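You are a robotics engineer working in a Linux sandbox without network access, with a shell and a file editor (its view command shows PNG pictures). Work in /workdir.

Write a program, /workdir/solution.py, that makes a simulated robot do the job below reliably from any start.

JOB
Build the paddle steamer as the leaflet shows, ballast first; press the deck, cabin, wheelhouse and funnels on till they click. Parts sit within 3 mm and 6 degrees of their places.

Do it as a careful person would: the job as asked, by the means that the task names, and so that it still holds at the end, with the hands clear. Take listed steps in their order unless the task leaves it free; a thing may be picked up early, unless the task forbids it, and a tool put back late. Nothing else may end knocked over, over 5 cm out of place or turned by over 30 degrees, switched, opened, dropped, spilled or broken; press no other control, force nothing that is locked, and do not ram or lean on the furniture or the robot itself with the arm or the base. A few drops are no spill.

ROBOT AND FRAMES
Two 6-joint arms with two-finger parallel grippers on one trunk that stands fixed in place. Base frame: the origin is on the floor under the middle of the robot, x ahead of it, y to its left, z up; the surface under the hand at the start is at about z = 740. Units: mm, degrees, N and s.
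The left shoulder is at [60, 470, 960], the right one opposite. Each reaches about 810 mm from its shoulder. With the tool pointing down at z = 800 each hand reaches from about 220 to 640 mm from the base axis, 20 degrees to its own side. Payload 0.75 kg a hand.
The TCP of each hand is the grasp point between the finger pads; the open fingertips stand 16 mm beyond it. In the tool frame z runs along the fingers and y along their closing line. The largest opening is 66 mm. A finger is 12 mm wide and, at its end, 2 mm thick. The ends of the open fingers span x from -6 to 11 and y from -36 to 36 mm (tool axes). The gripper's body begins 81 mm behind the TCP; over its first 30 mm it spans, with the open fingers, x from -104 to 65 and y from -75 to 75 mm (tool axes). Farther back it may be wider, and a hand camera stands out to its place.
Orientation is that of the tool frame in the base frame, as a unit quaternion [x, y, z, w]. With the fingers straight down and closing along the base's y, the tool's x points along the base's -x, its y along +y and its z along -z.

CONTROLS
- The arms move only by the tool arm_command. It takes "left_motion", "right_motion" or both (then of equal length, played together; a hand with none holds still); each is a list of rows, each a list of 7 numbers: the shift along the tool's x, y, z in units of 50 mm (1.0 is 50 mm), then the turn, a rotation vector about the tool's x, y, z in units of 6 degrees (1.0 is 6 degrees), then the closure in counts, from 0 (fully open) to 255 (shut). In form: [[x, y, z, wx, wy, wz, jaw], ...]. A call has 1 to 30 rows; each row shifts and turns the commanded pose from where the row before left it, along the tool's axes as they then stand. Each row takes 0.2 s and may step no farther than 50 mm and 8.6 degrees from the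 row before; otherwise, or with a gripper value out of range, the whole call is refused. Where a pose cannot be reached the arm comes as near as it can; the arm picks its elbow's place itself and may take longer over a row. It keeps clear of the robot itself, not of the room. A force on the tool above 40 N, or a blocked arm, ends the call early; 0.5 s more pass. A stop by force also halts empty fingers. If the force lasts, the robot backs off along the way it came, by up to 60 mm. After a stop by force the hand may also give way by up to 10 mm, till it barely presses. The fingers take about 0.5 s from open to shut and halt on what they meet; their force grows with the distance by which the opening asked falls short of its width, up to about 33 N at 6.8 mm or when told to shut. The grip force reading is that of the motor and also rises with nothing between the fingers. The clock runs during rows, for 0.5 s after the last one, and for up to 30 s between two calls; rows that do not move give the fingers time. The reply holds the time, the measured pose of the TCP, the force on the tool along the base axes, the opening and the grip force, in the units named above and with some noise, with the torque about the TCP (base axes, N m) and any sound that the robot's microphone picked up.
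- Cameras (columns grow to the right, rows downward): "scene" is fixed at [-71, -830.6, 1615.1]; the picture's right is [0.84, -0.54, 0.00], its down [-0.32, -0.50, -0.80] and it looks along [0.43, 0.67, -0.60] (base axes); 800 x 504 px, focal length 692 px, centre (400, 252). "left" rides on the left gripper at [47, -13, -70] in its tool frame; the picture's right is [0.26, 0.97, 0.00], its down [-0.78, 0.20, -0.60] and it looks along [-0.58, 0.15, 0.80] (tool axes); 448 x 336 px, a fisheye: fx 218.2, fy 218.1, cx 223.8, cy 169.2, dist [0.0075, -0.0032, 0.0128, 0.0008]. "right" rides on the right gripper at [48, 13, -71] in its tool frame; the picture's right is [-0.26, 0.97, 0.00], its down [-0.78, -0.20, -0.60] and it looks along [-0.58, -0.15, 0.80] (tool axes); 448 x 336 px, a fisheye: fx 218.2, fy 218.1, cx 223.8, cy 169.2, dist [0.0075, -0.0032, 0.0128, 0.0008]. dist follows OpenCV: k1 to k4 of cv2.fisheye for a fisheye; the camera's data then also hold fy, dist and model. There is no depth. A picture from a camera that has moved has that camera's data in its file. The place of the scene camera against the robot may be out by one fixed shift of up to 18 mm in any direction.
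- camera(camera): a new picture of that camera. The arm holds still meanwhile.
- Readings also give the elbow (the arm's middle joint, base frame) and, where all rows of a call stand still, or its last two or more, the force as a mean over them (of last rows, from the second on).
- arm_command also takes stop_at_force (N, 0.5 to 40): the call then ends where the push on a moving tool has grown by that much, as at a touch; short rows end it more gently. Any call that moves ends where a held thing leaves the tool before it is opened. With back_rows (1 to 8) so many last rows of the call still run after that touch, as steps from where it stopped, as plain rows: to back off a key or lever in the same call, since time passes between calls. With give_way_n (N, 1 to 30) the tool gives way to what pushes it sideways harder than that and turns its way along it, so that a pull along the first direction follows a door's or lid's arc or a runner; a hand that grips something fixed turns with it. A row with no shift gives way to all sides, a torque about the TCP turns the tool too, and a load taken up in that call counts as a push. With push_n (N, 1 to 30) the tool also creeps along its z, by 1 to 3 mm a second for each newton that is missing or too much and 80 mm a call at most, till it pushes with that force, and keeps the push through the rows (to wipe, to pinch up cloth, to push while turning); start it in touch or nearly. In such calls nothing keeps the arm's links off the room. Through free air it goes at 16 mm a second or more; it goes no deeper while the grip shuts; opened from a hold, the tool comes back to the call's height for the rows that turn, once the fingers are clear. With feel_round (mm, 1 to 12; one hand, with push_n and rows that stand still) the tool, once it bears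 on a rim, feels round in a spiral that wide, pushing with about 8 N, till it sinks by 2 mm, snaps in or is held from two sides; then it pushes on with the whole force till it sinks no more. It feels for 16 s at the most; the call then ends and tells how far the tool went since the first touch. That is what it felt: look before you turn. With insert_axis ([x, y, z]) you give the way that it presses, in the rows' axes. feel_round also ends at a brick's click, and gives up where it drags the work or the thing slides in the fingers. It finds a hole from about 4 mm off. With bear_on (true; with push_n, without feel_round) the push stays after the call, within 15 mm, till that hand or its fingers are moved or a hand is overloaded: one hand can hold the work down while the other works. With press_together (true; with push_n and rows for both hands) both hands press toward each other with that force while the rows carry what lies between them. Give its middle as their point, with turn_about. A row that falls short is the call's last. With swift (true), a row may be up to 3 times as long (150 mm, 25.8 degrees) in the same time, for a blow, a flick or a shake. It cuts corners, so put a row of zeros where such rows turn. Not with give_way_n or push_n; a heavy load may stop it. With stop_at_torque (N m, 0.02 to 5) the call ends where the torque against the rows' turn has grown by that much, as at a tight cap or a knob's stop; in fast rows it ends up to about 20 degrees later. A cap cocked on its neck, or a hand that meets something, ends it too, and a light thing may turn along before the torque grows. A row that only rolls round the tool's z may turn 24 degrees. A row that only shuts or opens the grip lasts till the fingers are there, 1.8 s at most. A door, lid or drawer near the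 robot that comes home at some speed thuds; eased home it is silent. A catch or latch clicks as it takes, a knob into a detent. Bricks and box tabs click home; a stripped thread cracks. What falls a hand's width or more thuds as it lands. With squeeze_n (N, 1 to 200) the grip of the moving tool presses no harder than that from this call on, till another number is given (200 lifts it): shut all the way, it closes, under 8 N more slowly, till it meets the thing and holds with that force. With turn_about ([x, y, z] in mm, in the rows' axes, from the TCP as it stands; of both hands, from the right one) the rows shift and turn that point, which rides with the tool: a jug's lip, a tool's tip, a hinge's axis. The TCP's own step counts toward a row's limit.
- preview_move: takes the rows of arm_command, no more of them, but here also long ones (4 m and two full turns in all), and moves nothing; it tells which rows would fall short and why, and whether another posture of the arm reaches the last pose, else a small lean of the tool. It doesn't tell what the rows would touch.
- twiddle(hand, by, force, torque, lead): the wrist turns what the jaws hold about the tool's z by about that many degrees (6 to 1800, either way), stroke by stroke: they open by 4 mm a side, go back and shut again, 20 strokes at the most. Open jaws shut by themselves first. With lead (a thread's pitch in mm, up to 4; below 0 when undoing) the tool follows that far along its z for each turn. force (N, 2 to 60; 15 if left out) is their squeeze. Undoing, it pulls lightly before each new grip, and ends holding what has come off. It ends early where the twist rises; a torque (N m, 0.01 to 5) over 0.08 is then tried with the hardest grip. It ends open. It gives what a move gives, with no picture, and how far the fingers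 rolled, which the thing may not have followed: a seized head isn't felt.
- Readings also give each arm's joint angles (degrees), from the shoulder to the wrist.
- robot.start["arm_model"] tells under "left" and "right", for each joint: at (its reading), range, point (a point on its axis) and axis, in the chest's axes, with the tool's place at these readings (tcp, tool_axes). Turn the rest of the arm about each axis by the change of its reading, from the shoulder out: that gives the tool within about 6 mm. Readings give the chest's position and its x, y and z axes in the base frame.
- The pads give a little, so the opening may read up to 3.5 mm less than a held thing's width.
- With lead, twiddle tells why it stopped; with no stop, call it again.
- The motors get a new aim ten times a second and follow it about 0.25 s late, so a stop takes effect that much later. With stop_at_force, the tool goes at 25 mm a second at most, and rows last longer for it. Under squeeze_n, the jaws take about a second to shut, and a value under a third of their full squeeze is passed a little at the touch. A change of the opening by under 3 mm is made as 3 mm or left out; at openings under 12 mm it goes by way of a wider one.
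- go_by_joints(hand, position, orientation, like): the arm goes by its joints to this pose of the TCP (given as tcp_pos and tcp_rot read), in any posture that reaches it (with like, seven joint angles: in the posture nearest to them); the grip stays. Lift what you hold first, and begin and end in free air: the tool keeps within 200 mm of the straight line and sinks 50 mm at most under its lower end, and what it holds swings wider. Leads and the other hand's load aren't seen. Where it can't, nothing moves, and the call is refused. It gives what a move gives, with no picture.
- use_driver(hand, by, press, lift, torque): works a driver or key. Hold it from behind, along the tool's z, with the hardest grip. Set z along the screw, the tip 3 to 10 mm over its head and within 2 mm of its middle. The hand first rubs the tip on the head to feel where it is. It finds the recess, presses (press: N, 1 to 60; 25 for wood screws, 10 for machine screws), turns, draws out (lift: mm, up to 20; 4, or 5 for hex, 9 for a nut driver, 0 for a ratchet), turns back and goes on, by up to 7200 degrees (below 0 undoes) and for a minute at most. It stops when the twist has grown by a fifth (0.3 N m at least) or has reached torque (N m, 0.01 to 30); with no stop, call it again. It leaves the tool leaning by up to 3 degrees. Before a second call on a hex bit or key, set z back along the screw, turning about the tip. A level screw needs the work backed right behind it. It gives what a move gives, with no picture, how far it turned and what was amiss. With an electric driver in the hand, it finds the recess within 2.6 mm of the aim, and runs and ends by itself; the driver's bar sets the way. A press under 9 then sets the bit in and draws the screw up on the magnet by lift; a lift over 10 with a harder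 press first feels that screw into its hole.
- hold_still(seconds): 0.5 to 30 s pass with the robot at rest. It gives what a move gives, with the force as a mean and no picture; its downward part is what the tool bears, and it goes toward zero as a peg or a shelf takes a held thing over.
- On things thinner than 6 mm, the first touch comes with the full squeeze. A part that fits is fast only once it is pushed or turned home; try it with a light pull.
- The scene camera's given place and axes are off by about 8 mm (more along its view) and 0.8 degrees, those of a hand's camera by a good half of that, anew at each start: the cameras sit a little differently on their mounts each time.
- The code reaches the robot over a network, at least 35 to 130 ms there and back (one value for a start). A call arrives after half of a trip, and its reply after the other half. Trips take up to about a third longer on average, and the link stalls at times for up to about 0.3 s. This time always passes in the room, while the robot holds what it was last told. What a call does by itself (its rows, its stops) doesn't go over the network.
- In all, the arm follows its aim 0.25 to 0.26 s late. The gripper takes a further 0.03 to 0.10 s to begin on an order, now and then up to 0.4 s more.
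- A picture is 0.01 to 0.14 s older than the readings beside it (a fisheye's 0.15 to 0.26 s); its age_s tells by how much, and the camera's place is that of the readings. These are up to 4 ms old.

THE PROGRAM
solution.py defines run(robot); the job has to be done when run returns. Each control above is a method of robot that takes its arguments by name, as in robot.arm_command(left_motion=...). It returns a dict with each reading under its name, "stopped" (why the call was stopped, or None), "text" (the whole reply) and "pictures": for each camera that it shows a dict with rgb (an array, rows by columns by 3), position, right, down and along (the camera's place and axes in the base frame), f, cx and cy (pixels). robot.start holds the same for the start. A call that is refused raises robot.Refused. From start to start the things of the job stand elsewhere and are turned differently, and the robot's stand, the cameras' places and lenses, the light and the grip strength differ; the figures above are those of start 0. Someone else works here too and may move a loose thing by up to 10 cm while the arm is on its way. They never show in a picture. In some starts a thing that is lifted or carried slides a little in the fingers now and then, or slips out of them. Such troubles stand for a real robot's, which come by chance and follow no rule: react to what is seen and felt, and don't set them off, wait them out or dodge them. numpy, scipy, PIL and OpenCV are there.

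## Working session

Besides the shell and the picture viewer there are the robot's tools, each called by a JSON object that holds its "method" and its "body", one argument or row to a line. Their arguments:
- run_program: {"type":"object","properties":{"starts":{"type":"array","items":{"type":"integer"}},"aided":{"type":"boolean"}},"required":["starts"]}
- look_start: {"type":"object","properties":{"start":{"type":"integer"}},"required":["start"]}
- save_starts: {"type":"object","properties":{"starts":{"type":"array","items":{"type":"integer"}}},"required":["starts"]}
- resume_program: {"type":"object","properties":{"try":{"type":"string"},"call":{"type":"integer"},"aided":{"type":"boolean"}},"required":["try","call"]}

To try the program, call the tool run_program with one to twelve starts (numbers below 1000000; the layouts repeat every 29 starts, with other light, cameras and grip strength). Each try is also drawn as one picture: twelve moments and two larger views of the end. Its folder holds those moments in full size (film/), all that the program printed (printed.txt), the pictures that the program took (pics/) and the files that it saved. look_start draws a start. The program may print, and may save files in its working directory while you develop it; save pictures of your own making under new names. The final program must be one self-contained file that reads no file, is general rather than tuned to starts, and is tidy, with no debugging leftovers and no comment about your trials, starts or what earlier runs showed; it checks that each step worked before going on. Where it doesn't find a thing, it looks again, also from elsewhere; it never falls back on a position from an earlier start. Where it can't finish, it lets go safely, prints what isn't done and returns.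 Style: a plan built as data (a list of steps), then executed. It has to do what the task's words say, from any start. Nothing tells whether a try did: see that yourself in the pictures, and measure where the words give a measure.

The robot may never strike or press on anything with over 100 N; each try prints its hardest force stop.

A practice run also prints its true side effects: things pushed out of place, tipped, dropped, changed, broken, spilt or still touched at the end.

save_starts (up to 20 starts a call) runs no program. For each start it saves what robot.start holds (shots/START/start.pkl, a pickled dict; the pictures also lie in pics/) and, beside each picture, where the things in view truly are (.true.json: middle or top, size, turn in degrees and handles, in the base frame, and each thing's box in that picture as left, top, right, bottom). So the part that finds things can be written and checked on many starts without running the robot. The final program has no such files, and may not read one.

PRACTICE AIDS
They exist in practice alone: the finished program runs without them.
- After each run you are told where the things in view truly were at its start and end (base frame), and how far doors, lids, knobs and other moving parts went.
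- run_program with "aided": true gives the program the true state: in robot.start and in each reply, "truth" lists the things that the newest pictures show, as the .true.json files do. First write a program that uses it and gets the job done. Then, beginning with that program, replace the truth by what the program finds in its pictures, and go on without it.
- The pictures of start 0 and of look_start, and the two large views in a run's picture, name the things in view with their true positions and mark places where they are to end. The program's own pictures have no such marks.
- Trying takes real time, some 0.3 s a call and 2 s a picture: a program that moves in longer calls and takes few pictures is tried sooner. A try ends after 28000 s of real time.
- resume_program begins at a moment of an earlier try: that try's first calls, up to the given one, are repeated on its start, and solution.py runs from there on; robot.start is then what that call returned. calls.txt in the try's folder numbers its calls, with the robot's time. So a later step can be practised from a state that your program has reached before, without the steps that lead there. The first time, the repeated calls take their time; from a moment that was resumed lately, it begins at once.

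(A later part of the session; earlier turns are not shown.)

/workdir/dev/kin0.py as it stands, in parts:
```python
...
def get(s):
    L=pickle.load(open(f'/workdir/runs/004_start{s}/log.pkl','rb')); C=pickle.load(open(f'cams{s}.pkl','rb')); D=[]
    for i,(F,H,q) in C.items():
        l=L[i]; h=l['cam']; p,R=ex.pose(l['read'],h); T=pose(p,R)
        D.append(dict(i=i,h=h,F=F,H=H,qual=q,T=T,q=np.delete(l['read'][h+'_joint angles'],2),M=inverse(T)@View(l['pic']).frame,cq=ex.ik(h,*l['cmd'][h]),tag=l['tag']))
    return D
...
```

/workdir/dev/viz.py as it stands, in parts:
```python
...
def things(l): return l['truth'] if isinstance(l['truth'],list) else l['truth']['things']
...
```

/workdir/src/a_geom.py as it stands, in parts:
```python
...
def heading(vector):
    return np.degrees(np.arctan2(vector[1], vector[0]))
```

```bash
cd /workdir; cat src/d_view.py src/e_fit.py src/f_search.py
```

```text
# ---------------------------------------------------------------- pictures and edge fitting


# The ranges of hue, saturation and value in which each paint shows.
PAINTS = {
    "red": ((-25, 15), (0.25, 2), (0.08, 2)),
    "orange": ((14, 35), (0.52, 2), (0.3, 2)),
    "brown": ((18, 42), (0.56, 2), (0.1, 0.55)),
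    "tan": ((27, 54), (0.12, 0.85), (0.15, 2)),
    "yellow": ((42.5, 75), (0.6, 2), (0.15, 2)),
    "green": ((105, 163), (0.24, 2), (0.12, 2)),
    "teal": ((164, 195), (0.25, 2), (0.1, 2)),
    "blue": ((194, 232), (0.34, 2), (0.12, 2)),
    "pane": (None, (-1, 0.6), (0.2, 2)),
    "hoop": (None, (-1, 2), (-1, 0.33)),
    "glass": ((140, 225), (0.12, 2), (0.08, 2)),
    "white": (None, (-1, 0.25), (0.3, 2)),
    "steel": (None, (-1, 0.2), (0.2, 2)),
    "black": (None, (-1, 2), (-1, 0.2)),
    "finger": (None, (-1, 2), (-1, 0.3)),
}
WOOD = np.array([1.135, 1, 0.76])


def white_balance(picture):
    """Gains that give the table's wood its usual colour."""
    rgb = np.asarray(picture["rgb"], np.float32)
    hue, saturation, value = cv2.split(cv2.cvtColor(rgb / 255, cv2.COLOR_RGB2HSV))
    wood = rgb[(abs(hue - 40) < 18) & (abs(saturation - 0.34) < 0.2) & (abs(value - 0.66) < 0.3)]
    return WOOD / np.median(wood / wood[:, 1:2], 0) if len(wood) > 3000 else np.ones(3)


class View:
    """One picture with its lens, and the camera's pose in the room (x right, y down, z along)."""

    def __init__(self, picture, frame=None, gains=1):
        self.rgb = np.ascontiguousarray(picture["rgb"] * gains, np.float32)
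        self.hsv = cv2.split(cv2.cvtColor(cv2.GaussianBlur(self.rgb, (3, 3), 0.7) / 255, cv2.COLOR_RGB2HSV))
        self.maps = {}
        self.fingers = []
        self.focal = np.array([picture["f"], picture.get("fy", picture["f"])])
        self.centre = np.array([picture["cx"], picture["cy"]])
        self.fisheye = picture.get("dist")
        if frame is None:
            axes = np.array([picture["right"], picture["down"], picture["along"]]).T
            frame = pose(picture["position"], Rotation.from_matrix(axes).as_matrix())
        self.frame = frame
        self.size = np.array(self.rgb.shape[1::-1])
        self.open = np.ones(self.rgb.shape[:2], np.float32)     # where no finger is in the way

    @property
    def eye(self):
        return self.frame[:3, 3]

    def add_fingers(self, shape, tool):
        self.fingers = [(shape, tool)]
        share = np.linspace(0, 1, 6)[:, None, None, None]
        borders = shape.quads + (np.roll(shape.quads, -1, 1) - shape.quads) * share
        for border in self.project(apply(tool, borders.transpose(1, 2, 0, 3).reshape(len(shape.quads), -1, 3))):
            cv2.fillPoly(self.open, [np.round(border).astype(np.int32)], 0)
        self.open = cv2.erode(self.open, np.ones((3, 3)))

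    def like(self, paint):
        """For each pixel, how well it matches the paint (0 to 1)."""
        if paint == "buoy" and paint not in self.maps:
            near = cv2.dilate(self.like("orange"), np.ones((21, 21)))
            both = np.maximum(self.like("orange"), self.like("white") * near)
            self.maps[paint] = cv2.morphologyEx(both, cv2.MORPH_CLOSE, np.ones((4, 4)))
        if paint not in self.maps:
            hues, *ranges = PAINTS[paint]
            inside = [np.minimum(c - low, high - c) / 0.1 for c, (low, high) in zip(self.hsv[1:], ranges)]
            if hues:
                inside.append(((hues[1] - hues[0]) / 2 - abs((self.hsv[0] - sum(hues) / 2 + 180) % 360 - 180)) / 6)
            self.maps[paint] = np.clip(0.5 + np.min(inside, 0), 0, 1)
        return self.maps[paint]

    def likeness(self, pixels, paints):
        """How well each row of pixels matches its own paint."""
        result = np.zeros(pixels.shape[:-1])
        for paint in set(paints) - {""}:
            result[paints == paint] = sample(self.like(paint), pixels[paints == paint])
        return result

    def _stretch(self, angle):
        return 1 + np.polyval([*self.fisheye[::-1], 0], angle * angle)

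    def project(self, points):
        local = (points - self.eye) @ self.frame[:3, :3]
        if self.fisheye is None:
            scale = 1 / np.maximum(local[..., 2], 1e-3)
        else:
            off_axis = np.hypot(local[..., 0], local[..., 1]) + 1e-9
            angle = np.arctan2(off_axis, local[..., 2])
            scale = angle * self._stretch(np.minimum(angle, 1.3)) / off_axis
        return local[..., :2] * scale[..., None] * self.focal + self.centre

    def rays(self, pixels):
        plane = (np.asarray(pixels, float) - self.centre) / self.focal
        if self.fisheye is None:
            local = unit(np.concatenate([plane, np.ones_like(plane[..., :1])], -1))
        else:
            bent = np.linalg.norm(plane, axis=-1, keepdims=True) + 1e-9
            angle = bent
            for _ in range(5):
                angle = bent / self._stretch(angle)
            local = np.concatenate([plane / bent * np.sin(angle), np.cos(angle)], -1)
        return local @ self.frame[:3, :3].T

    def on_level(self, pixels, height):
        """Where the pixels' rays come down to that height."""
        rays = self.rays(pixels)
        return self.eye + rays * ((height - self.eye[2]) / np.minimum(rays[..., 2:], -1e-3))

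    def shows(self, pixels, margin=3):
        inside = ((pixels >= margin) & (pixels <= self.size - 1 - margin)).all(-1)
        if self.fisheye is not None:
            inside &= np.linalg.norm(pixels - self.centre, axis=-1) < self.size[0] / 2 + 8 - margin
        return inside


def sample(image, pixels):
    """The image's values at the pixels, interpolated."""
    flat = pixels.reshape(-1, 2).astype(np.float32)
    count = len(flat)
    grid = np.resize(flat if count else np.zeros((1, 2), np.float32), (count // 256 + 1, 256, 2))
    values = cv2.remap(image, grid, None, cv2.INTER_LINEAR, borderMode=cv2.BORDER_REPLICATE)
    return values.reshape(-1, *image.shape[2:])[:count].reshape(*pixels.shape[:-1], *image.shape[2:])


def cast(eye, rays, solids):
    """Where unit rays first meet one of the solids, given as (shape, frame): distance, paint and normal."""
    distance, paints, normals = np.full(len(rays), np.inf), np.full(len(rays), "", "U6"), np.zeros((len(rays), 3))
    for shape, frame in solids:
        origin, local = apply(inverse(frame), eye), rays @ frame[:3, :3]
        reach = np.maximum(local @ (shape.middle - origin), 0)
        index = np.flatnonzero(np.linalg.norm(origin + local * reach[:, None] - shape.middle, axis=1) < shape.radius)
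        if not len(index):
            continue
        depth = ((shape.quads[:, 0] - origin) * shape.normals).sum(1)
        front = np.flatnonzero(depth < 0)
        quads = shape.quads[front] - origin
        walls = np.cross(quads, np.roll(quads, -1, 1)).astype(np.float32)
        near = local[index].astype(np.float32)
        inside = near @ walls[:, 0].T <= 0
        for side in (1, 2, 3):
            inside &= near @ walls[:, side].T <= 0
        ray, face = np.nonzero(inside)
        ray, face = index[ray], front[face]
        hit = depth[face] / np.minimum((local[ray] * shape.normals[face]).sum(1), -1e-9)
        np.minimum.at(distance, ray, hit)
        first = hit == distance[ray]
        paints[ray[first]] = shape.colours[face[first]]
        normals[ray[first]] = shape.normals[face[first]] @ frame[:3, :3].T
    return distance, paints, normals


class Edges:
    """Points on the visible edges of a shape, and the steps in the picture that may belong to them."""

    def __init__(self, view, shape, frame, others=(), limit=500):
        self.view = view
        rays = unit(shape.points - apply(inverse(frame), view.eye))
        facing = -np.einsum("nij,nj->ni", shape.normals[shape.sides], rays)
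        usable = np.where(shape.sharp, facing.max(1) > 0.06, (facing > 0).sum(1) == 1)
        index = np.flatnonzero(usable & view.shows(view.project(apply(frame, shape.points))))
        stride = max(1.0, len(index) / limit)
        index = index[(np.arange(int(len(index) / stride)) * stride).astype(int)]
        face = shape.sides[index, facing[index].argmax(1)]
        steps = shape.steps[index] * stride
        across = unit(np.cross(steps, rays[index]))
        across *= np.sign((across * (shape.points[index] - shape.quads[face].mean(1))).sum(1, keepdims=True))

        points = apply(frame, shape.points[index])
        beside = points + 0.2 * across @ frame[:3, :3].T - view.eye
        distance, behind, normals = cast(view.eye, unit(beside), [(shape, frame), *others, *view.fingers])
        beyond = distance - np.linalg.norm(beside, axis=1)
        own_normals = shape.normals[face] @ frame[:3, :3].T
        same = behind == shape.colours[face]
        flush = same & (beyond < 1) & ((normals * own_normals).sum(1) > 0.95)
        keep = (beyond > -1) & ~flush
        brighter = own_normals[:, 2] - normals[:, 2]
        self.index, self.points = index[keep], shape.points[index[keep]]
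        self.paints, self.behind, self.same = shape.colours[face[keep]], behind[keep], same[keep]
        self.brighter = np.where(same & (abs(brighter) > 0.5), np.sign(brighter), 0)[keep]
        self.mirror = (self.paints == "steel") & (own_normals[keep, 2] < 0.7)

        points = points[keep]
        self.pixels = view.project(points)
        slope = (view.project(points[:, None] + 0.1 * np.eye(3)) - self.pixels[:, None]) / 0.1
        along = np.einsum("ni,nij->nj", steps[keep] @ frame[:3, :3].T, slope)
        normals = unit(along[:, ::-1] * [1, -1])
        pull = np.einsum("nij,nj->ni", slope, normals)
        sign = np.sign(((across[keep] @ frame[:3, :3].T) * pull).sum(1, keepdims=True))
        self.normals, self.pull = normals * sign, pull * sign      # outward; pixels per mm along them
        self.lengths = np.minimum(np.linalg.norm(along, axis=1), 6)

        # Edges that run close together blur into one, and tell less.
        a, b = cKDTree(self.pixels).query_pairs(5, output_type="ndarray").T
        apart = abs(((self.pixels[a] - self.pixels[b]) * (self.normals[a] + self.normals[b]) / 2).sum(1))
        facing = (self.normals[a] * self.normals[b]).sum(1)
        apart = np.where(facing < -0.9, abs(((self.pixels[a] - self.pixels[b]) * self.normals[a]).sum(1)), apart)
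        rivals = (facing < -0.9) | ((facing > 0.9) & (apart > 0.5))
        room = np.full(len(points), 5.0)
        np.minimum.at(room, np.r_[a[rivals], b[rivals]], np.tile(apart[rivals], 2))
        self.clarity = np.clip((room - 2) / 3, 0.12, 1)

    def search(self, reach, keep=4):
        """Finds the best steps along each normal: their offsets in pixels and their strengths (0 to 1)."""
        offsets = np.arange(-reach - 1.5, reach + 1.6, 0.5)
        line = self.pixels[:, None] + offsets[:, None] * self.normals[:, None]
        aside = (self.normals[:, ::-1] * [1, -1])[:, None]
        colour = sum(sample(self.view.rgb, line + k * aside) for k in (-1.2, 0, 1.2)) / 3
        change = colour[:, 3:] + colour[:, 2:-1] - colour[:, 1:-2] - colour[:, :-3]
        level = 40 + (colour[:, 3:] + colour[:, :-3]).mean(2) / 2
        steep = np.linalg.norm(change, axis=2)
        before, here, after = steep[:, :-2], steep[:, 1:-1], steep[:, 2:]
        contrast = np.where((here >= before) & (here > after), here / level[:, 1:-1], 0)
        place = offsets[2:-3] + 0.25 + 0.25 * np.clip((after - before) / (2 * here - before - after + 1e-6), -1, 1)

        spots = self.pixels[:, None] + place[..., None] * self.normals[:, None]
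        inner = self.view.likeness(spots - 1.7 * self.normals[:, None], self.paints)
        outer = self.view.likeness(spots + 1.7 * self.normals[:, None], self.paints)
        fitting = (0.1 + 0.9 * inner) * np.where(self.same[:, None], 0.2 + 0.8 * outer, 1 - 0.75 * outer)
        fitting[self.mirror] = 0.6
        fitting[self.brighter[:, None] * change[:, 1:-1].sum(2) > 0] *= 0.1
        strengths = fitting * contrast ** 2 / (contrast ** 2 + 0.2 ** 2)
        best = np.argsort(-strengths, axis=1)[:, :keep]
        self.offsets, self.strengths = np.take_along_axis(place, best, 1), np.take_along_axis(strengths, best, 1)
        return self

    def match(self, motion, spread):
        """Shares each point, moved by so many pixels, out among its steps: the mean miss and its weight."""
        misses = self.offsets - motion[:, None]
        fits = self.strengths / (1 + (misses / spread) ** 2 / 3) ** 3
        total = fits.sum(1)
        return (fits * misses).sum(1) / (total + 1e-9), total * self.strengths.max(1) ** 0.5 / (total + 0.2)
# Schedules of (search reach, expected miss), both in pixels.
NEAR = ((4, 1.5), (3, 0.8))
MEDIUM = ((10, 4), (6, 2), *NEAR)
FAR = ((26, 10), (18, 7), (14, 5), *MEDIUM)


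def doubt(shift, tilt, axes=None):
    """Covariance of a pose: deviations in mm and degrees, one for all three axes or one each."""
    scale = np.kron(np.eye(2), np.eye(3) if axes is None else axes) * np.r_[np.ones(3) * shift, np.ones(3) * tilt]
    return scale @ scale.T


def lever(offset):
    """Turns a small change of pose about one point into the same change about a point at that offset."""
    result = np.eye(6)
    result[:3, 3:] = np.radians(np.cross(np.eye(3), offset)).T
    return result


@dataclass
class Fit:
    frame: np.ndarray
    covariance: np.ndarray
    evidence: np.ndarray    # what the pictures alone tell, as an information matrix
    quality: float          # the share of the expected edges that the pictures bear out
    length: float           # of the expected edges, in pixels


def fit(views, solids, guess, prior, schedule, others=(), wobble=None, limit=500, start=None):
    """Moves a rigid group of (shape, place) pairs till its edges lie on those in the pictures.

    prior is the covariance of the guess; wobble that of each camera's own pose, if it is uncertain.
    """
    frame = guess if start is None else start
    offsets = np.zeros((len(views), 6))
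    belief = np.linalg.inv(prior)
    for reach, spread in schedule:
        found = []
        for view, offset in zip(views, offsets):
            seen = nudged(frame, offset)
            placed = [(shape, seen @ place) for shape, place in solids]
            found.append([])
            for solid in placed:
                edges = Edges(view, *solid, [*others, *(other for other in placed if other is not solid)], limit)
                if len(edges.points):
                    arms = apply(solid[1], edges.points) - seen[:3, 3]
                    found[-1].append((edges.search(reach), np.c_[edges.pull, np.radians(np.cross(arms, edges.pull))]))
        change, before = np.zeros(6), offsets.copy()
        for _ in range(4):
            evidence, pull, support, length, terms = np.zeros((6, 6)), np.zeros(6), 0, 1e-6, []
            for view, groups, offset, old in zip(views, found, offsets, before):
                normal, right = np.zeros((6, 6)), np.zeros(6)
                for edges, slopes in groups:
                    misses, weights = edges.match(slopes @ (change + offset - old), spread)
                    counts = edges.lengths * np.where(edges.same, 0.4, 1)
                    support, length = support + counts @ weights, length + counts.sum()
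                    weights = weights * edges.lengths * edges.clarity / (8 * spread ** 2)
                    normal += slopes.T @ (slopes * weights[:, None])
                    right += slopes.T @ (weights * misses)
                arm = lever(frame[:3, 3] - view.eye)
                slack = np.zeros((6, 6)) if wobble is None else arm @ wobble @ arm.T
                damp = np.linalg.inv(np.eye(6) + normal @ slack)
                terms.append((slack, damp @ (right + normal @ offset), damp @ normal))
                evidence, pull = evidence + terms[-1][2], pull + terms[-1][1]
            step = np.linalg.solve(evidence + belief, pull - belief @ (difference(frame, guess) + change))
            change += step
            offsets = np.array([slack @ (right - normal @ step) for slack, right, normal in terms])
        frame = nudged(frame, change)
    return Fit(frame, np.linalg.inv(evidence + belief), evidence, support / length, length)
def silhouette(kind, frame, project, size):
    """A picture of the part's lofts, each in its own grey."""
    image = np.zeros(size, np.uint8)
    for number, loft in enumerate(kind.lofts):
        corners = np.round(project(apply(frame, loft.rings.reshape(-1, 3))) * 16).astype(np.int32)
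        cv2.fillConvexPoly(image, cv2.convexHull(corners), 200 if number else 100, cv2.LINE_8, 4)
    return image


def grain(image, softness):
    """The strength and direction of an image's edges, in two channels that ignore which side is brighter."""
    image = np.atleast_3d(cv2.GaussianBlur(image.astype(np.float32), (0, 0), 0.7))
    across, down = (np.atleast_3d(cv2.Sobel(image, -1, *order)) / 8 for order in ((1, 0), (0, 1)))
    power = (across ** 2 + down ** 2).mean(2, keepdims=True)
    return np.dstack([(across ** 2 - down ** 2).mean(2), (2 * across * down).mean(2)]) / (power + softness ** 2)


def guesses(view, kind, spot, span, count, rests=None):
    """The poses, lying within the span of a spot on a level surface, that best explain the picture there."""
    cell = kind.shape.radius / (26 if kind.shape.radius > 100 else 15)
    level = spot + Z * min(kind.shape.radius / 2, 14)
    slant = np.linalg.norm(level - view.eye) / max(view.eye[2] - level[2], 1)
    half = int(kind.shape.radius * min(slant, 2.2) * 1.15 / cell) + 3
    slack = int(span / cell) + 1
    steps = np.arange(-half - slack, half + slack + 1) * cell
    pixels = view.project(level + steps[None, :, None] * X + steps[:, None, None] * Y)
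    open_ = view.shows(pixels) * sample(view.open, pixels)
    paint = (sample(view.like(kind.paint), pixels) - 0.5) * open_
    colour = sample(view.rgb, pixels)
    lines = cv2.GaussianBlur(grain(np.log(colour + 30), 0.03) * cv2.erode(open_, np.ones((5, 5)))[..., None], (0, 0), 1)
    scene = np.dstack([paint, lines]).astype(np.float32)

    def project(points):
        rays = points - view.eye
        flat = view.eye + rays * ((level[2] - view.eye[2]) / np.minimum(rays[:, 2:], -1))
        return np.clip((flat - level)[:, :2] / cell + half, -1000, 1000)

    found = []
    for rest in rests or kind.rests:
        standing = abs(turn(rest)[2, 2]) > 0.99
        arc = 360 / (kind.folds or 360) if standing else 180 if kind.flips and abs(turn(rest)[2, 2]) < 0.1 else 360
        for yaw in np.arange(0, arc, 5 if kind.shape.radius > 100 else 15):
            frame = kind.resting(turn(Z * yaw) @ turn(rest), spot)
            drawn = silhouette(kind, frame, project, (2 * half + 1,) * 2)
            inside = (drawn > 0).astype(np.float32)
            ring = cv2.dilate(inside, np.ones((5, 5))) - inside
            edges = grain(drawn, 8)
            if kind.paint == "steel":       # only its top shows the metal; the sides mirror the table
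                top = pose(Z * (kind.middle(frame)[2] * 2 - spot[2]) * 0.99, np.diag([1, 1, 0.01])) @ frame
                inside = (silhouette(kind, top, project, drawn.shape) > 0).astype(np.float32)
                ring = cv2.dilate(inside, np.ones((5, 5))) - inside
            region = inside / (inside.sum() + 1) - ring / (ring.sum() + 1)
            template = np.dstack([region * (0.4 if kind.paint == "tan" else 1), edges / ((edges ** 2).sum() + 1)])
            scores = cv2.matchTemplate(scene, template.astype(np.float32), cv2.TM_CCORR)
            _, score, _, (column, row) = cv2.minMaxLoc(scores)
            found.append((score, rest, yaw, shifted(frame, np.array([column - slack, row - slack, 0]) * cell)))
    best = []
    for score, rest, yaw, frame in sorted(found, key=lambda entry: -entry[0]):
        if not any(rest == r and abs((yaw - y + 180) % 360 - 180) < 25
                   and np.linalg.norm(kind.middle(frame) - kind.middle(f)) < kind.shape.radius / 2 for _, r, y, f in best):
            best.append((score, rest, yaw, frame))
    return [(score, frame) for score, _, _, frame in best[:count]]
```

```bash
cd /workdir; cat dev/ex.py dev/core.py dev/viz.py dev/cal0.py dev/kin0.py solution.py
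```

```text
import numpy as np, time, pickle
from scipy.spatial.transform import Rotation as Rot
np.set_printoptions(suppress=True,precision=2,linewidth=200)
def rv(v): return Rot.from_rotvec(v).as_matrix()
def rx(a): return rv([np.radians(a),0,0])
def ry(a): return rv([0,np.radians(a),0])
def rz(a): return rv([0,0,np.radians(a)])
DOWN=np.diag([-1.,1,-1])
SIDE={'left':1,'right':-1}
L1,L2,L3,BEND=np.hypot(300,60),300.,199.7,np.degrees(np.arctan2(60,300))
LIM=np.array([[-175,175],[-104,70],[2,178],[-175,175],[-105,126],[-175,175.]])
def fk(h,q):
    s=SIDE[h]
    R=rz(-s*q[0])@ry(q[1]); p=np.array([60,470*s,960.])+R@[60,0,300]
    R=R@ry(q[2]-90); p=p+R@[300,0,0]
    R=R@rx(-s*q[3])@ry(q[4])@rx(-s*q[5])
    return p+R@[L3,0,0], R@ry(90)
def ik(h,p,R):
    s=SIDE[h]
    w=p-L3*R[:,2]-[60,470*s,960]
    az=np.degrees(np.arctan2(w[1],w[0])); d=np.linalg.norm(w)
    if d>L1+L2-3: return None
    a=np.degrees(np.arccos((L1*L1+d*d-L2*L2)/(2*L1*d))); e=np.degrees(np.arccos((d*d-L1*L1-L2*L2)/(2*L1*L2)))
    q1=np.degrees(np.arctan2(np.hypot(w[0],w[1]),w[2]))-a-BEND; q2=e+BEND
    M=(rz(az)@ry(q1+q2-90)).T@R@ry(-90)
    a,b,c=Rot.from_matrix(M).as_euler('XYX',degrees=True)
    return np.array([-s*az,q1,q2,-s*a,b,-s*c])
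def ok(q,m=4): return q is not None and (q>LIM[:,0]+m).all() and (q<LIM[:,1]-m).all()
def pose(r,h):
    return np.array(r[h+'_tcp_pos'],float), Rot.from_quat(r[h+'_tcp_rot']).as_matrix()
def rows_to(p0,R0,p1,R1,jaw,step=30,ang=7):
    w=Rot.from_matrix(R0.T@R1).as_rotvec()
    n=int(max(1,np.ceil(np.linalg.norm(p1-p0)/step),np.ceil(np.degrees(np.linalg.norm(w))/ang)))
    out=[]
    for i in range(n):
        R=R0@rv(w*i/n)
        out.append([*(R.T@(p1-p0)/n/50),*(np.degrees(w)/n/6),jaw])
    return [[float(x) for x in r] for r in out]
class Ex:
    def __init__(s,robot):
        s.robot=robot; s.r=robot.start; s.log=[]; s.cmd={h:pose(s.r,h) for h in SIDE}; s.jaw={h:0 for h in SIDE}
        s.q={h:ik(h,*s.cmd[h]) for h in SIDE}
    def rows(s,h,rows,**k):
        for i in range(0,len(rows),30):
            s.r=s.robot.arm_command(**{h+'_motion':rows[i:i+30]},**k)
            if s.r['stopped']: print('STOP',s.r['text'][:300]); s.cmd[h]=pose(s.r,h); break
        return s.r
    def go(s,h,p,R,jaw=None,step=30,**k):
        if jaw is not None: s.jaw[h]=jaw
        p=np.array(p,float); rows=rows_to(*s.cmd[h],p,R,s.jaw[h],step); s.cmd[h]=(p,R)
        return s.rows(h,rows,**k)
    def goj(s,h,p,R,lift=0):
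        """joint-interpolated move"""
        q0=ik(h,*s.cmd[h]); q1=ik(h,np.array(p,float),R)
        if not ok(q1): print('unreach',h,p,q1); return None
        n=int(max(np.abs(q1-q0).max()/6,np.linalg.norm(p-s.cmd[h][0])/30,2*lift/30))+1
        rows=[]; a=s.cmd[h]
        for i in range(1,n+1):
            t=i/n; b=fk(h,q0+(q1-q0)*t); b=(b[0]+[0,0,lift*min(1,4*t,4-4*t)],b[1])
            rows+=rows_to(*a,*b,s.jaw[h],45,8.4); a=b
        s.cmd[h]=a
        return s.rows(h,rows)
    def pic(s,h,tag=''):
        r=s.robot.camera(camera=h)
        s.log.append(dict(cam=h,tag=tag,pic=r['pictures'][h],truth=r.get('truth'),read={k:v for k,v in s.r.items() if k not in('pictures','truth')},cmd=dict(s.cmd)))
    def save(s): pickle.dump(s.log,open('log.pkl','wb'))
def rays(c,uv):
    uv=np.atleast_2d(np.array(uv,float))
    x=(uv[:,0]-c['cx'])/c['f']; y=(uv[:,1]-c['cy'])/c.get('fy',c['f'])
    if 'dist' in c:
        td=np.hypot(x,y)+1e-12; t=td.copy(); k=c['dist']
        for _ in range(8): t=td/(1+k[0]*t**2+k[1]*t**4+k[2]*t**6+k[3]*t**8)
        d=np.c_[x/td*np.sin(t),y/td*np.sin(t),np.cos(t)]
    else: d=np.c_[x,y,np.ones_like(x)]
    return d@np.array([c['right'],c['down'],c['along']])
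def onplane(c,uv,z):
    d=rays(c,uv); return c['position']+d*((z-c['position'][2])/d[:,2])[:,None]
import cv2
def proj(c,P):
    Q=(np.asarray(P,float)-c['position'])@np.array([c['right'],c['down'],c['along']]).T
    if 'dist' in c:
        r=np.hypot(Q[...,0],Q[...,1])+1e-9; t=np.arctan2(r,Q[...,2]); k=c['dist']
        s=t*(1+k[0]*t**2+k[1]*t**4+k[2]*t**6+k[3]*t**8)/r
    else: s=1/Q[...,2]
    return np.stack([c['f']*s*Q[...,0]+c['cx'],c.get('fy',c['f'])*s*Q[...,1]+c['cy']],-1)
def crop(c,centre,half,n=400,gamma=1.):
    v=np.array(centre,float)-c['position']; v/=np.linalg.norm(v)
    r=np.cross(v,[0,0,1.]) if abs(v[2])<.95 else np.cross(v,c['down']); r/=np.linalg.norm(r); d=np.cross(v,r)
    g=np.linspace(-half,half,n); P=np.array(centre)+g[None,:,None]*r+g[:,None,None]*d
    uv=proj(c,P).astype('f4')
    im=cv2.remap(c['rgb'],uv[...,0],uv[...,1],cv2.INTER_CUBIC)
    return (255*(im/255.)**gamma).astype('u1')
def sheet(ims,cols,out='/workdir/v/m.png'):
    ims=list(ims)
    while len(ims)%cols: ims.append(ims[0]*0)
    cv2.imwrite(out,np.vstack([np.hstack(ims[i:i+cols]) for i in range(0,len(ims),cols)])[...,::-1])
import glob as _g
for _f in sorted(_g.glob('/workdir/src/[a-z]_*.py')):
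    exec(compile(open(_f).read(),_f,'exec'),globals())
import pickle, json, time, sys, os
np.set_printoptions(suppress=True,precision=2,linewidth=200)
def sheet(ims,cols,out='/workdir/v/m.png'):
    ims=list(ims)
    while len(ims)%cols: ims.append(ims[0]*0)
    cv2.imwrite(out,np.vstack([np.hstack(ims[i:i+cols]) for i in range(0,len(ims),cols)])[...,::-1])
def plot(series,title='',w=500,h=380,line=False):
    """series: list of (x,y,colour)"""
    im=np.full((h,w,3),255,'u1'); xs=np.concatenate([np.ravel(s[0]) for s in series]); ys=np.concatenate([np.ravel(s[1]) for s in series])
    x0,x1,y0,y1=xs.min(),xs.max()+1e-9,ys.min(),ys.max()+1e-9; f=lambda x,y:(int(45+(x-x0)/(x1-x0)*(w-55)),int(h-25-(y-y0)/(y1-y0)*(h-45)))
    for t in np.linspace(0,1,5):
        a=f(x0+t*(x1-x0),y0); b=f(x0,y0+t*(y1-y0)); cv2.line(im,a,(a[0],20),(225,)*3); cv2.line(im,b,(w-10,b[1]),(225,)*3)
        cv2.putText(im,f'{x0+t*(x1-x0):.3g}',(a[0]-18,h-8),0,.4,0); cv2.putText(im,f'{y0+t*(y1-y0):.2f}',(1,b[1]+4),0,.4,0)
    for x,y,c in series:
        P=[f(a,b) for a,b in zip(np.ravel(x),np.ravel(y))]
        for p in P: cv2.circle(im,p,2,c,-1)
        if line: cv2.polylines(im,[np.array(P)],False,c)
    cv2.putText(im,title,(50,14),0,.5,0); return im
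from core import *
def things(l): return l['truth'] if isinstance(l['truth'],list) else l['truth']['things']
def draw(view,items,sc=2,others=(),gamma=.8,col=(255,0,255),img=None):
    im=img if img is not None else cv2.resize((255*(view.rgb.clip(0,255)/255)**gamma).astype('u1'),None,fx=sc,fy=sc,interpolation=cv2.INTER_CUBIC)
    for sh,T in items:
        e=Edges(view,sh,T,[b for b in [*items,*others] if b[1] is not T],3000)
        for p in (e.pixels+.5)*sc-.5: cv2.circle(im,(int(round(p[0])),int(round(p[1]))),0 if sc<3 else 1,col,-1)
    return im
def zoom(v,items,centre,half,n=400,others=(),gamma=.8,text=''):
    z=unit(np.array(centre)-v.eye); r=unit(np.cross(v.frame[:3,1],z)); d=np.cross(z,r)
    dist=np.linalg.norm(np.array(centre)-v.eye)
    w=View(dict(rgb=np.zeros((n,n,3)),f=n/2/half*dist,cx=n/2,cy=n/2),pose(v.eye,np.c_[r,d,z])); w.fingers=v.fingers
    g=np.stack(np.meshgrid(np.arange(n),np.arange(n)),-1); uv=v.project(v.eye+w.rays(g)*100).astype('f4')
    im=cv2.remap(v.rgb,uv,None,cv2.INTER_CUBIC); im=(255*(im.clip(0,255)/255)**gamma).astype('u1')
    for k,(sh,T) in enumerate(items):
        e=Edges(w,sh,T,[b for b in [*items,*others] if b[1] is not T],3000)
        for p in e.pixels: cv2.rectangle(im,(int(round(p[0]-.5)),int(round(p[1]-.5))),(int(round(p[0]+.5)),int(round(p[1]+.5))),(255,0,255) if k==0 else (0,255,255),-1)
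    cv2.putText(im,text,(3,14),0,.5,(255,255,0)); return im
from viz import *
import ex
from kin0 import chain,grav
def fit_mount(v,tool,gap):
    f=fit([v],[(fingers(gap),np.eye(4))],tool,lever(tool[:3,3]-v.eye)@doubt(4.5,.3)@lever(tool[:3,3]-v.eye).T,((30,12),(20,8))+FAR[2:],limit=900)
    return inverse(f.frame)@v.frame,f.quality
def blobs(view,paint,z,least):
    n,lab,st,c=cv2.connectedComponentsWithStats(((view.like(paint)*view.open)>.5).astype('u1'))
    out=[]
    for i in range(1,n):
        if st[i,4]<30: continue
        px=np.argwhere(lab==i)[::7,::-1]; P=view.on_level(px,z); d=np.linalg.norm(P-view.eye,axis=1); k=(P[:,0]>150)&(P[:,0]<850)&(abs(P[:,1])<650)
        w=(7*d**3/(view.eye[2]-z)/218**2)*k
        if w.sum()>least: out.append((w.sum(),w@P/w.sum()))
    return sorted(out,key=lambda o:-o[0])
if __name__=='__main__':
  ims=[]
  for s in (3,12,18,7):
    L=pickle.load(open(f'/workdir/runs/006_start{s}/log.pkl','rb')); out=[]; F66=fingers(66,.5)
    for h in ex.SIDE:
        l=[l for l in L if l['tag']=='jaw' and l['cam']==h][0]; gains=white_balance(l['pic']); v=View(l['pic'],gains=gains); tool=pose(*ex.pose(l['read'],h))
        M0=inverse(tool)@v.frame; M,q=fit_mount(v,tool,66); print(s,h,difference(M,M0),round(q,2))
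        for l in [l for l in L if l['tag']=='cal' and l['cam']==h]:
            v=View(l['pic'],gains=gains); tool=v.frame@inverse(M0); v.frame=tool@M; v.add_fingers(F66,tool); t=time.time()
            for name,least in (('hull',4000),('board',20000)):
                K=KINDS[name]
                for a,c in blobs(v,K.paint,752,least)[:2]:
                    if np.linalg.norm(c-v.eye)>420: continue
                    G=guesses(v,K,np.r_[c[:2],740],90,2)
                    f=max((fit([v],[(K.shape,np.eye(4))],g,doubt(15,5),FAR,limit=300) for sc,g in G),key=lambda f:f.quality)
                    f=fit([v],[(K.shape,np.eye(4))],f.frame,doubt(15,5),NEAR,limit=900)
                    out.append(dict(h=h,name=name,tool=tool,M=M,q=np.delete(l['read'][h+'_joint angles'],2),f=f,dir=l['dir'],cam=v.frame))
                    if s==3 and len(out)%7==0: ims.append(draw(v,[(K.shape,f.frame)],1)); cv2.putText(ims[-1],f'{name} {f.quality:.2f} {G[0][0]:.2f}',(100,20),0,.5,(255,255,0))
        print(time.time()-t,' '.join(f"{o['name'][0]}{o['f'].quality:.2f}" for o in out if o['h']==h))
    pickle.dump([{**o,'f':o['f'].__dict__} for o in out],open(f'sight{s}.pkl','wb'))
  sheet(ims[:16],4)
from core import *
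import ex
from scipy.optimize import least_squares
def chain(h,q):
    s=ex.SIDE[h]; ax=[];pt=[]
    p=np.array([60,470*s,960.]); ax.append(-s*Z); pt.append(p)
    R=ex.rz(-s*q[0]); ax.append(R@Y); pt.append(p)
    R=R@ex.ry(q[1]); p=p+R@[60,0,300]; ax.append(R@Y); pt.append(p)
    R=R@ex.ry(q[2]-90); p=p+R@[300,0,0]; ax.append(-s*R@X); pt.append(p)
    R=R@ex.rx(-s*q[3]); ax.append(R@Y); pt.append(p)
    R=R@ex.ry(q[4]); ax.append(-s*R@X); pt.append(p)
    R=R@ex.rx(-s*q[5])
    return pose(p+R@[ex.L3,0,0],R@ex.ry(90)),np.array(ax),np.array(pt)
def grav(h,q):
    T,ax,pt=chain(h,q)
    ms=[(.79,pt[1]+(pt[2]-pt[1])*.7,2),(.32,pt[2]+(pt[3]-pt[2])*.35,3),(.41,pt[2]+(pt[3]-pt[2])*.85,4),(.115,pt[3]+T[:3,2]*45,5),(.55,apply(T,[15,0,-95]),6)]
    return np.array([sum(m*9.81*np.cross(c-pt[j],-Z)@ax[j]/1000 for m,c,k in ms if k>j) for j in range(6)])
def get(s):
    L=pickle.load(open(f'/workdir/runs/004_start{s}/log.pkl','rb')); C=pickle.load(open(f'cams{s}.pkl','rb')); D=[]
    for i,(F,H,q) in C.items():
        l=L[i]; h=l['cam']; p,R=ex.pose(l['read'],h); T=pose(p,R)
        D.append(dict(i=i,h=h,F=F,H=H,qual=q,T=T,q=np.delete(l['read'][h+'_joint angles'],2),M=inverse(T)@View(l['pic']).frame,cq=ex.ik(h,*l['cmd'][h]),tag=l['tag']))
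    return D
if __name__=='__main__':
  for s in (18,12,3):
    D0=get(s)
    for h in ex.SIDE:
        D=[d for d in D0 if d['h']==h and d['qual']>.41]
        M0=D[0]['M']
        for d in D: d['g']=grav(h,d['q']); S=np.linalg.inv(d['H'])+np.diag([.5,.5,.3,.1,.1,.15])**2; d['W']=np.linalg.cholesky(np.linalg.inv(S)).T
        def pred(x,d): return chain(h,d['q']+x[:6]+x[12:18]*d['g'])[0]@M0@pose(x[6:9],turn(x[9:12]))
        def res(x): return np.concatenate([d['W']@difference(d['F'],pred(x,d)) for d in D]+[x[:6]/3,x[6:9]/4,x[9:12]/.5,x[12:]/[.1,.3,.5,2,2,.1]])
        o=least_squares(res,np.zeros(18),loss='soft_l1'); x=o.x
        E=np.array([difference(d['F'],pred(x,d)) for d in D]); E0=np.array([difference(d['F'],pred(x*0,d)) for d in D])
        print(s,h,len(D),'off',x[:6],'mount',x[6:12],'comp',x[12:]); print('   raw',np.median(abs(E0),0),'res',np.median(abs(E),0),np.percentile(abs(E),90,0))
import sys; sys.path.insert(0,'/workdir/dev')
from ex import *
def run(robot):
    e=Ex(robot); rng=np.random.default_rng(1); txt=open('texts.txt','w')
    T=robot.start['truth']; T=T if isinstance(T,list) else T['things']
    hull=[t for t in T if 'hull' in t['name']]; hc=np.array(hull[0]['centre']) if hull else np.array([500,0,760.])
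    def rec(h,tag): e.log.append(dict(tag=tag,cam=h,read={k:v for k,v in e.r.items() if k not in('pictures','truth')},cmd=dict(e.cmd)))
    def sync(h):
        p,R=e.cmd[h]; t=time.time()
        e.r=robot.go_by_joints(hand=h,position=[float(x) for x in p],orientation=[float(x) for x in Rot.from_matrix(R).as_quat()],like=e.r[h+'_joint angles'])
        print('SYNC',time.time()-t,e.r['text'],file=txt); rec(h,'sync')
    def jstep(h,q,n=1,still=2):
        b=fk(h,q); a=e.cmd[h]; d=np.linalg.norm(b[0]-a[0])
        rows=rows_to(*a,*b,e.jaw[h],max(d/n,1e-3)*1.001)+[[0]*6+[e.jaw[h]]]*still; e.cmd[h]=b; e.rows(h,rows)
    for h in SIDE:
        e.goj(h,[300,440*SIDE[h],950],DOWN); rec(h,'pre'); print(e.r['text'],file=txt); sync(h)
    for h in SIDE:
        s=SIDE[h]
        e.goj(h,[300,250*s,830],DOWN)
        for jaw in (0,60,120,160,190,220,245):
            e.jaw[h]=jaw; e.rows(h,[[0]*6+[jaw]]*4); e.pic(h,'jaw')
        e.jaw[h]=0
        board=np.array([610,370,748.]) if s>0 else np.array([520,-320,748.])
        for k in range(22):
            c=hc if k<14 else board
            for _ in range(200000):
                R=rz(rng.uniform(-180,180))@rx(rng.normal()*20)@ry(rng.normal()*25)@DOWN
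                d=rng.uniform(130,230) if k<14 else rng.uniform(200,280)
                cam=c+rng.normal(size=3)*[20,20,0]-R@[-.5,0,.866]*d; p=cam-R@[48,0,-72]
                if (cam-c)[2]/d<.6: continue
                g=p+np.array([[x,yy,z] for x in(-104,65) for yy in(-75,75) for z in(-81,-150)]+[[0,36,16],[0,-36,16]])@R.T
                if g[:,2].min()<(870 if k>=14 and s<0 else 820) or (g[:,0]-(g[:,2]-740)*.5).max()<0 or (g[:,0]-(g[:,2]-740)*.5).max()>670: continue
                q=ik(h,p,R)
                if ok(q,10) and q[2]>22 and q[4]>20 and abs(q[3])<70: break
            e.goj(h,p,R,lift=50); rec(h,'far')
            d=rng.choice([-1,1],6)*np.array([1.2,2.2,2.2,3,2,2])
            jstep(h,q-d,2,0); jstep(h,q,3); e.pic(h,'cal'); e.log[-1]['dir']=d
            if k%2==0:
                jstep(h,q+d*.8,2,0); jstep(h,q,3); e.pic(h,'cal'); e.log[-1]['dir']=-d
        e.goj(h,[300,440*s,950],DOWN,lift=40)
    e.save()
```

```bash
cd /workdir/dev; export OMP_NUM_THREADS=1 OPENBLAS_NUM_THREADS=1; cat > pg0.py <<'E'
from kin0 import *
from viz import things
def load(s):
    D=pickle.load(open(f'sight{s}.pkl','rb')); L=pickle.load(open(f'/workdir/runs/006_start{s}/log.pkl','rb'))
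    return D,L
for s in (3,12,18,7):
    D,L=load(s)
    T=[t for l in L if l.get('truth') for t in things(l) if 'hull' in t['name']]
    print(s,T[0],T[-1]['centre'])
    for d in D:
        F=d['f']['frame']; 
        if s==3: print(d['h'],d['name'],round(d['f']['quality'],2),int(d['f']['length']),F[:3,3],round(heading(F[:3,0]),1),F[:2,2]*57.3,np.sqrt(np.diag(d['f']['covariance'])))
E
python pg0.py
```

```text
3 {'name': 'toy steamer hull', 'centre': [490.0, 67.0, 760.0], 'size': [262.0, 92.0, 41.0], 'yaw': -148.0, 'tilt': 0, 'foot_top_z': [740.0, 781.0]} [490.0, 67.0, 760.0]
left hull 0.47 1101 [475.11  58.35 741.93] -144.9 [-0.78  0.74] [0.57 0.32 0.88 0.34 0.55 0.33]
left board 0.49 303 [587.42 415.38 731.83] 8.0 [2.43 4.81] [9.95 6.56 7.4  0.92 1.27 1.1 ]
left board 0.55 259 [ 592.27 -288.28  746.49] 88.7 [1.59 1.36] [8.96 7.68 8.15 2.4  1.39 1.63]
left hull 0.47 1045 [475.3   57.56 740.71] -144.7 [-0.71  0.81] [0.7  0.35 1.15 0.39 0.61 0.34]
left board 0.55 336 [ 569.89 -285.35  746.07] 93.7 [-2.55  0.49] [6.22 5.96 8.06 2.43 1.76 1.96]
left hull 0.53 1259 [472.41  57.63 737.94] -143.4 [ 0.37 -0.4 ] [0.31 0.32 0.78 0.39 0.54 0.23]
left board 0.17 546 [607.28 297.92 727.97] 4.9 [ 2.13 -0.41] [3.13 6.88 4.05 1.47 1.11 1.11]
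left hull 0.52 1548 [476.93  52.85 739.66] -143.8 [-0.72  1.85] [0.3  0.23 0.38 0.35 0.3  0.19]
left hull 0.14 399 [852.86 163.01 740.39] 45.3 [0.47 2.67] [9.58 3.84 6.78 2.62 2.22 1.75]
left hull 0.51 1543 [476.11  51.4  739.53] -143.8 [-0.44  1.41] [0.35 0.25 0.48 0.44 0.36 0.22]
left hull 0.46 1171 [476.34  56.08 737.72] -143.3 [-0.15 -0.62] [0.48 0.27 0.64 0.47 0.43 0.25]
left hull 0.57 1365 [472.51  51.12 739.57] -143.4 [1.49 0.53] [0.18 0.13 0.24 0.39 0.31 0.08]
left hull 0.56 1353 [471.97  50.3  738.86] -143.7 [1.45 0.54] [0.19 0.15 0.28 0.4  0.35 0.09]
left board 0.58 243 [ 535.43 -312.03  745.1 ] 2.0 [ 2.07 -2.64] [ 6.34 12.77 10.42  3.74  2.82  3.68]
left hull 0.62 1037 [470.73  58.75 739.67] -143.6 [ 3.92 -0.92] [0.22 0.31 0.46 0.45 0.53 0.25]
left hull 0.4 1288 [468.58  57.31 738.83] -144.1 [2.02 1.26] [0.58 0.27 0.69 0.26 0.35 0.29]
left hull 0.41 1246 [470.09  58.88 739.5 ] -144.1 [1.65 1.53] [0.53 0.29 0.56 0.22 0.29 0.27]
left hull 0.56 1418 [477.16  48.6  740.01] -143.3 [0.48 0.2 ] [0.17 0.21 0.37 0.37 0.27 0.11]
left hull 0.58 1366 [471.19  50.19 737.61] -143.6 [-0.2   2.59] [0.19 0.27 0.32 0.33 0.35 0.09]
left hull 0.6 1462 [471.98  51.09 738.02] -143.5 [0.08 2.24] [0.15 0.2  0.24 0.3  0.3  0.08]
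left hull 0.47 1297 [470.04  51.49 736.9 ] -143.7 [-0.97  2.93] [0.18 0.27 0.49 0.37 0.28 0.19]
left board 0.33 364 [570.91 404.17 720.93] 11.7 [2.68 7.06] [ 5.19 10.02  4.36  0.55  0.62  1.24]
left hull 0.52 1124 [476.65  54.45 738.41] -143.5 [-0.68 -0.15] [0.52 0.27 0.68 0.46 0.43 0.25]
left board 0.59 349 [ 570.64 -285.62  742.72] 93.7 [-1.13 -0.03] [1.06 2.99 3.39 2.09 0.79 0.98]
left hull 0.54 1174 [476.74  54.61 738.34] -143.6 [-0.92  0.15] [0.44 0.25 0.52 0.38 0.38 0.21]
left board 0.6 332 [ 570.56 -287.39  743.54] 93.6 [-1.31  0.59] [1.37 3.33 4.24 2.42 0.98 1.34]
left hull 0.48 1332 [478.21  52.52 741.41] -143.7 [0.53 2.48] [0.56 0.43 0.55 0.33 0.31 0.37]
left hull 0.08 526 [805.36   2.48 737.75] -73.1 [ 4.29 -0.42] [8.78 4.57 4.28 1.35 1.88 2.04]
left hull 0.62 1117 [470.18  55.74 739.27] -143.7 [ 3.26 -0.7 ] [0.3  0.29 0.37 0.49 0.46 0.16]
left hull 0.62 1181 [471.42  56.15 740.14] -143.7 [ 3.57 -0.9 ] [0.26 0.33 0.44 0.45 0.35 0.13]
left hull 0.48 1383 [476.98  53.94 738.15] -143.1 [ 0.1  -0.08] [0.3  0.27 0.46 0.29 0.23 0.18]
left board 0.45 611 [614.93 408.46 723.7 ] 3.6 [4.6  2.64] [1.67 0.77 4.15 1.19 1.42 0.32]
left board 0.46 622 [614.85 407.51 716.58] 3.9 [3.82 2.6 ] [1.7  0.52 5.04 1.09 1.78 0.29]
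left board 0.53 541 [646.83 374.72 736.68] 94.6 [0.4 0.5] [1.4  0.61 0.43 0.38 0.62 0.26]
left board 0.5 654 [608.53 418.3  700.83] 4.2 [-1.11  4.2 ] [0.33 0.98 1.18 0.41 0.53 0.18]
left board 0.49 683 [643.23 380.13 731.14] 94.0 [-1.28  2.1 ] [0.38 1.09 1.14 0.64 0.7  0.21]
left board 0.58 679 [644.02 379.84 735.13] 94.8 [0.88 0.56] [0.52 0.26 0.4  0.27 0.31 0.1 ]
left board 0.64 619 [649.4  381.56 737.37] 94.5 [-0.51 -0.5 ] [0.32 0.85 0.44 0.6  0.23 0.15]
left board 0.65 622 [650.1  381.48 737.1 ] 94.5 [-0.63 -0.4 ] [0.3  0.84 0.43 0.6  0.23 0.14]
left board 0.59 601 [653.06 379.79 737.12] 94.5 [-0.29 -0.5 ] [0.51 0.71 0.82 0.62 0.26 0.16]
left board 0.56 557 [646.81 381.81 734.98] 94.6 [ 0.16 -1.12] [0.36 1.49 2.05 1.73 0.48 0.19]
left board 0.56 561 [646.91 381.91 735.31] 94.6 [ 0.17 -1.22] [0.37 1.41 1.7  1.5  0.46 0.19]
left board 0.45 568 [650.2  382.24 736.44] 94.6 [0.28 2.13] [0.56 0.85 0.76 0.57 0.37 0.28]
right hull 0.51 1391 [479.38  58.82 747.29] -146.1 [-2.45  2.16] [0.28 0.35 0.49 0.35 0.45 0.29]
right hull 0.41 1263 [478.42  58.25 744.42] -147.2 [-1.16  4.36] [0.24 0.37 0.5  0.32 0.42 0.32]
right hull 0.5 1127 [477.69  51.27 738.82] -146.2 [-2.03  1.61] [0.24 0.16 0.36 0.34 0.3  0.12]
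right hull 0.57 1411 [475.54  58.26 741.6 ] -145.1 [-1.84  1.04] [0.24 0.24 0.37 0.39 0.42 0.11]
right board 0.56 260 [640.72 386.74 743.97] 93.3 [-2.44  1.04] [ 4.45 10.88 11.65  4.05  2.06  1.62]
right hull 0.56 1494 [473.86  59.93 740.79] -144.9 [-1.62  0.6 ] [0.21 0.2  0.25 0.37 0.33 0.08]
right board 0.54 200 [605.48 410.63 744.67] 3.2 [-2.94  1.8 ] [ 5.58 12.15 11.6   3.86  2.04  1.94]
right hull 0.45 1111 [475.19  53.45 738.11] -145.2 [-2.53  2.14] [0.51 0.2  0.53 0.35 0.34 0.15]
right hull 0.52 1324 [479.27  57.5  744.3 ] -145.6 [-2.29  1.09] [0.29 0.24 0.36 0.45 0.42 0.11]
right board 0.43 349 [594.78 395.26 718.45] 9.1 [ 0.79 15.13] [11.34  7.53  4.91  0.46  1.66  1.71]
right hull 0.51 1537 [477.51  59.3  744.7 ] -145.4 [-2.22  1.07] [0.22 0.18 0.21 0.35 0.3  0.08]
right board 0.44 398 [569.37 388.98 721.46] 94.7 [-2.05  8.92] [11.44  7.93  4.26  0.6   1.43  1.76]
right hull 0.49 1134 [477.61  48.81 736.3 ] -145.6 [-3.99  4.76] [0.22 0.36 0.55 0.4  0.28 0.13]
right board 0.49 317 [ 622.11 -298.5   743.91] 88.9 [0.94 2.8 ] [9.28 5.75 8.5  1.86 1.75 1.32]
right board 0.45 320 [527.67 303.42 746.68] 109.9 [ 2.8  12.59] [12.51  9.45  4.51  0.45  1.57  2.66]
right hull 0.59 1290 [474.25  56.91 741.08] -145.2 [-1.4   1.66] [0.21 0.26 0.4  0.37 0.44 0.17]
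right hull 0.59 1271 [476.67  57.85 742.85] -145.4 [-1.72  1.37] [0.22 0.27 0.49 0.39 0.49 0.19]
right hull 0.52 1286 [476.93  47.74 732.26] -146.0 [-3.53  5.2 ] [0.14 0.22 0.39 0.36 0.27 0.11]
right hull 0.48 1216 [472.92  52.56 735.39] -145.2 [-2.04  2.25] [0.3  0.16 0.4  0.29 0.3  0.13]
right hull 0.52 1202 [474.16  50.8  734.78] -145.4 [-1.85  2.42] [0.31 0.18 0.5  0.34 0.37 0.14]
right hull 0.55 1390 [463.24  47.44 722.49] -144.7 [-1.86  5.06] [0.29 0.25 0.52 0.39 0.36 0.16]
right hull 0.54 1361 [479.    48.13 736.25] -146.1 [-4.04  4.99] [0.13 0.22 0.4  0.38 0.26 0.1 ]
right board 0.4 388 [592.76 394.4  715.86] 8.9 [0.05 8.87] [6.65 7.93 3.72 0.49 0.69 1.21]
right hull 0.51 1364 [477.68  48.75 735.32] -146.0 [-3.82  4.88] [0.12 0.21 0.35 0.33 0.23 0.1 ]
right board 0.42 372 [523.1  295.39 748.  ] 110.9 [ 3.1  12.85] [12.63  9.41  4.44  0.44  1.53  2.61]
right hull 0.49 1020 [478.22  57.18 743.12] -144.7 [-3.48  3.84] [0.31 0.57 0.6  0.44 0.31 0.18]
right hull 0.49 1026 [480.02  47.2  736.94] -145.5 [-4.58  5.17] [0.47 0.5  0.85 0.56 0.4  0.17]
right board 0.47 342 [ 567.3  -302.12  735.9 ] 91.1 [-2.26  5.11] [7.2  5.62 9.28 2.58 2.24 1.49]
right hull 0.47 1027 [478.88  49.2  738.38] -145.3 [-4.69  4.92] [0.45 0.46 0.69 0.53 0.36 0.17]
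right board 0.46 353 [ 571.68 -303.34  736.51] 91.6 [-3.26  5.47] [7.09 5.58 8.63 2.28 2.05 1.53]
right hull 0.43 1080 [470.81  47.96 727.78] -144.9 [-2.38  4.24] [0.26 0.56 0.64 0.31 0.27 0.32]
right board 0.58 688 [ 533.77 -288.69  725.31] 92.6 [0.24 4.59] [0.63 0.49 0.66 0.26 0.4  0.25]
right board 0.55 697 [ 533.5  -288.52  725.48] 92.5 [0.26 4.48] [0.7  0.49 0.71 0.26 0.42 0.25]
right board 0.65 614 [ 545.03 -295.37  735.61] 91.8 [-1.04  4.57] [0.49 0.69 0.67 0.67 0.35 0.16]
right board 0.65 675 [ 537.26 -291.25  732.55] 92.6 [-0.11  4.28] [0.55 0.36 0.28 0.31 0.26 0.12]
right board 0.64 645 [ 537.27 -289.62  733.08] 92.7 [-0.17  4.36] [0.52 0.43 0.3  0.34 0.24 0.13]
right board 0.67 560 [ 545.69 -290.67  737.05] 90.7 [-0.74  4.71] [0.31 0.54 0.31 0.38 0.18 0.17]
right board 0.57 359 [ 545.24 -291.08  737.52] 91.3 [-1.05  4.71] [2.15 2.5  1.24 1.23 1.39 1.06]
right board 0.59 359 [ 545.15 -291.82  736.8 ] 91.0 [-0.91  4.83] [1.58 2.17 1.54 1.12 1.3  0.85]
right board 0.68 609 [ 541.8  -291.11  733.58] 91.0 [-0.12  4.65] [0.19 0.53 0.41 0.42 0.18 0.11]
right board 0.68 603 [ 540.23 -291.2   733.99] 90.8 [0.17 4.62] [0.21 0.53 0.45 0.45 0.2  0.12]
right board 0.68 580 [ 540.8  -292.    732.46] 90.5 [0.28 4.73] [0.21 0.53 0.49 0.46 0.21 0.12]
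right board 0.51 426 [ 537.56 -267.46  735.19] 94.4 [-0.83  2.86] [1.04 0.36 0.49 0.53 0.66 0.2 ]
12 {'name': 'toy steamer hull', 'centre': [456.0, -116.0, 760.0], 'size': [262.0, 92.0, 41.0], 'yaw': -28.0, 'tilt': 0, 'foot_top_z': [740.0, 781.0]} [456.0, -116.0, 760.0]
18 {'name': 'toy steamer hull', 'centre': [484.0, 31.0, 760.0], 'size': [262.0, 92.0, 41.0], 'yaw': -8.0, 'tilt': 0, 'foot_top_z': [740.0, 781.0]} [484.0, 31.0, 760.0]
7 {'name': 'toy steamer hull', 'centre': [548.0, -12.0, 760.0], 'size': [262.0, 92.0, 41.0], 'yaw': -69.0, 'tilt': 0, 'foot_top_z': [740.0, 781.0]} [548.0, -12.0, 760.0]
```

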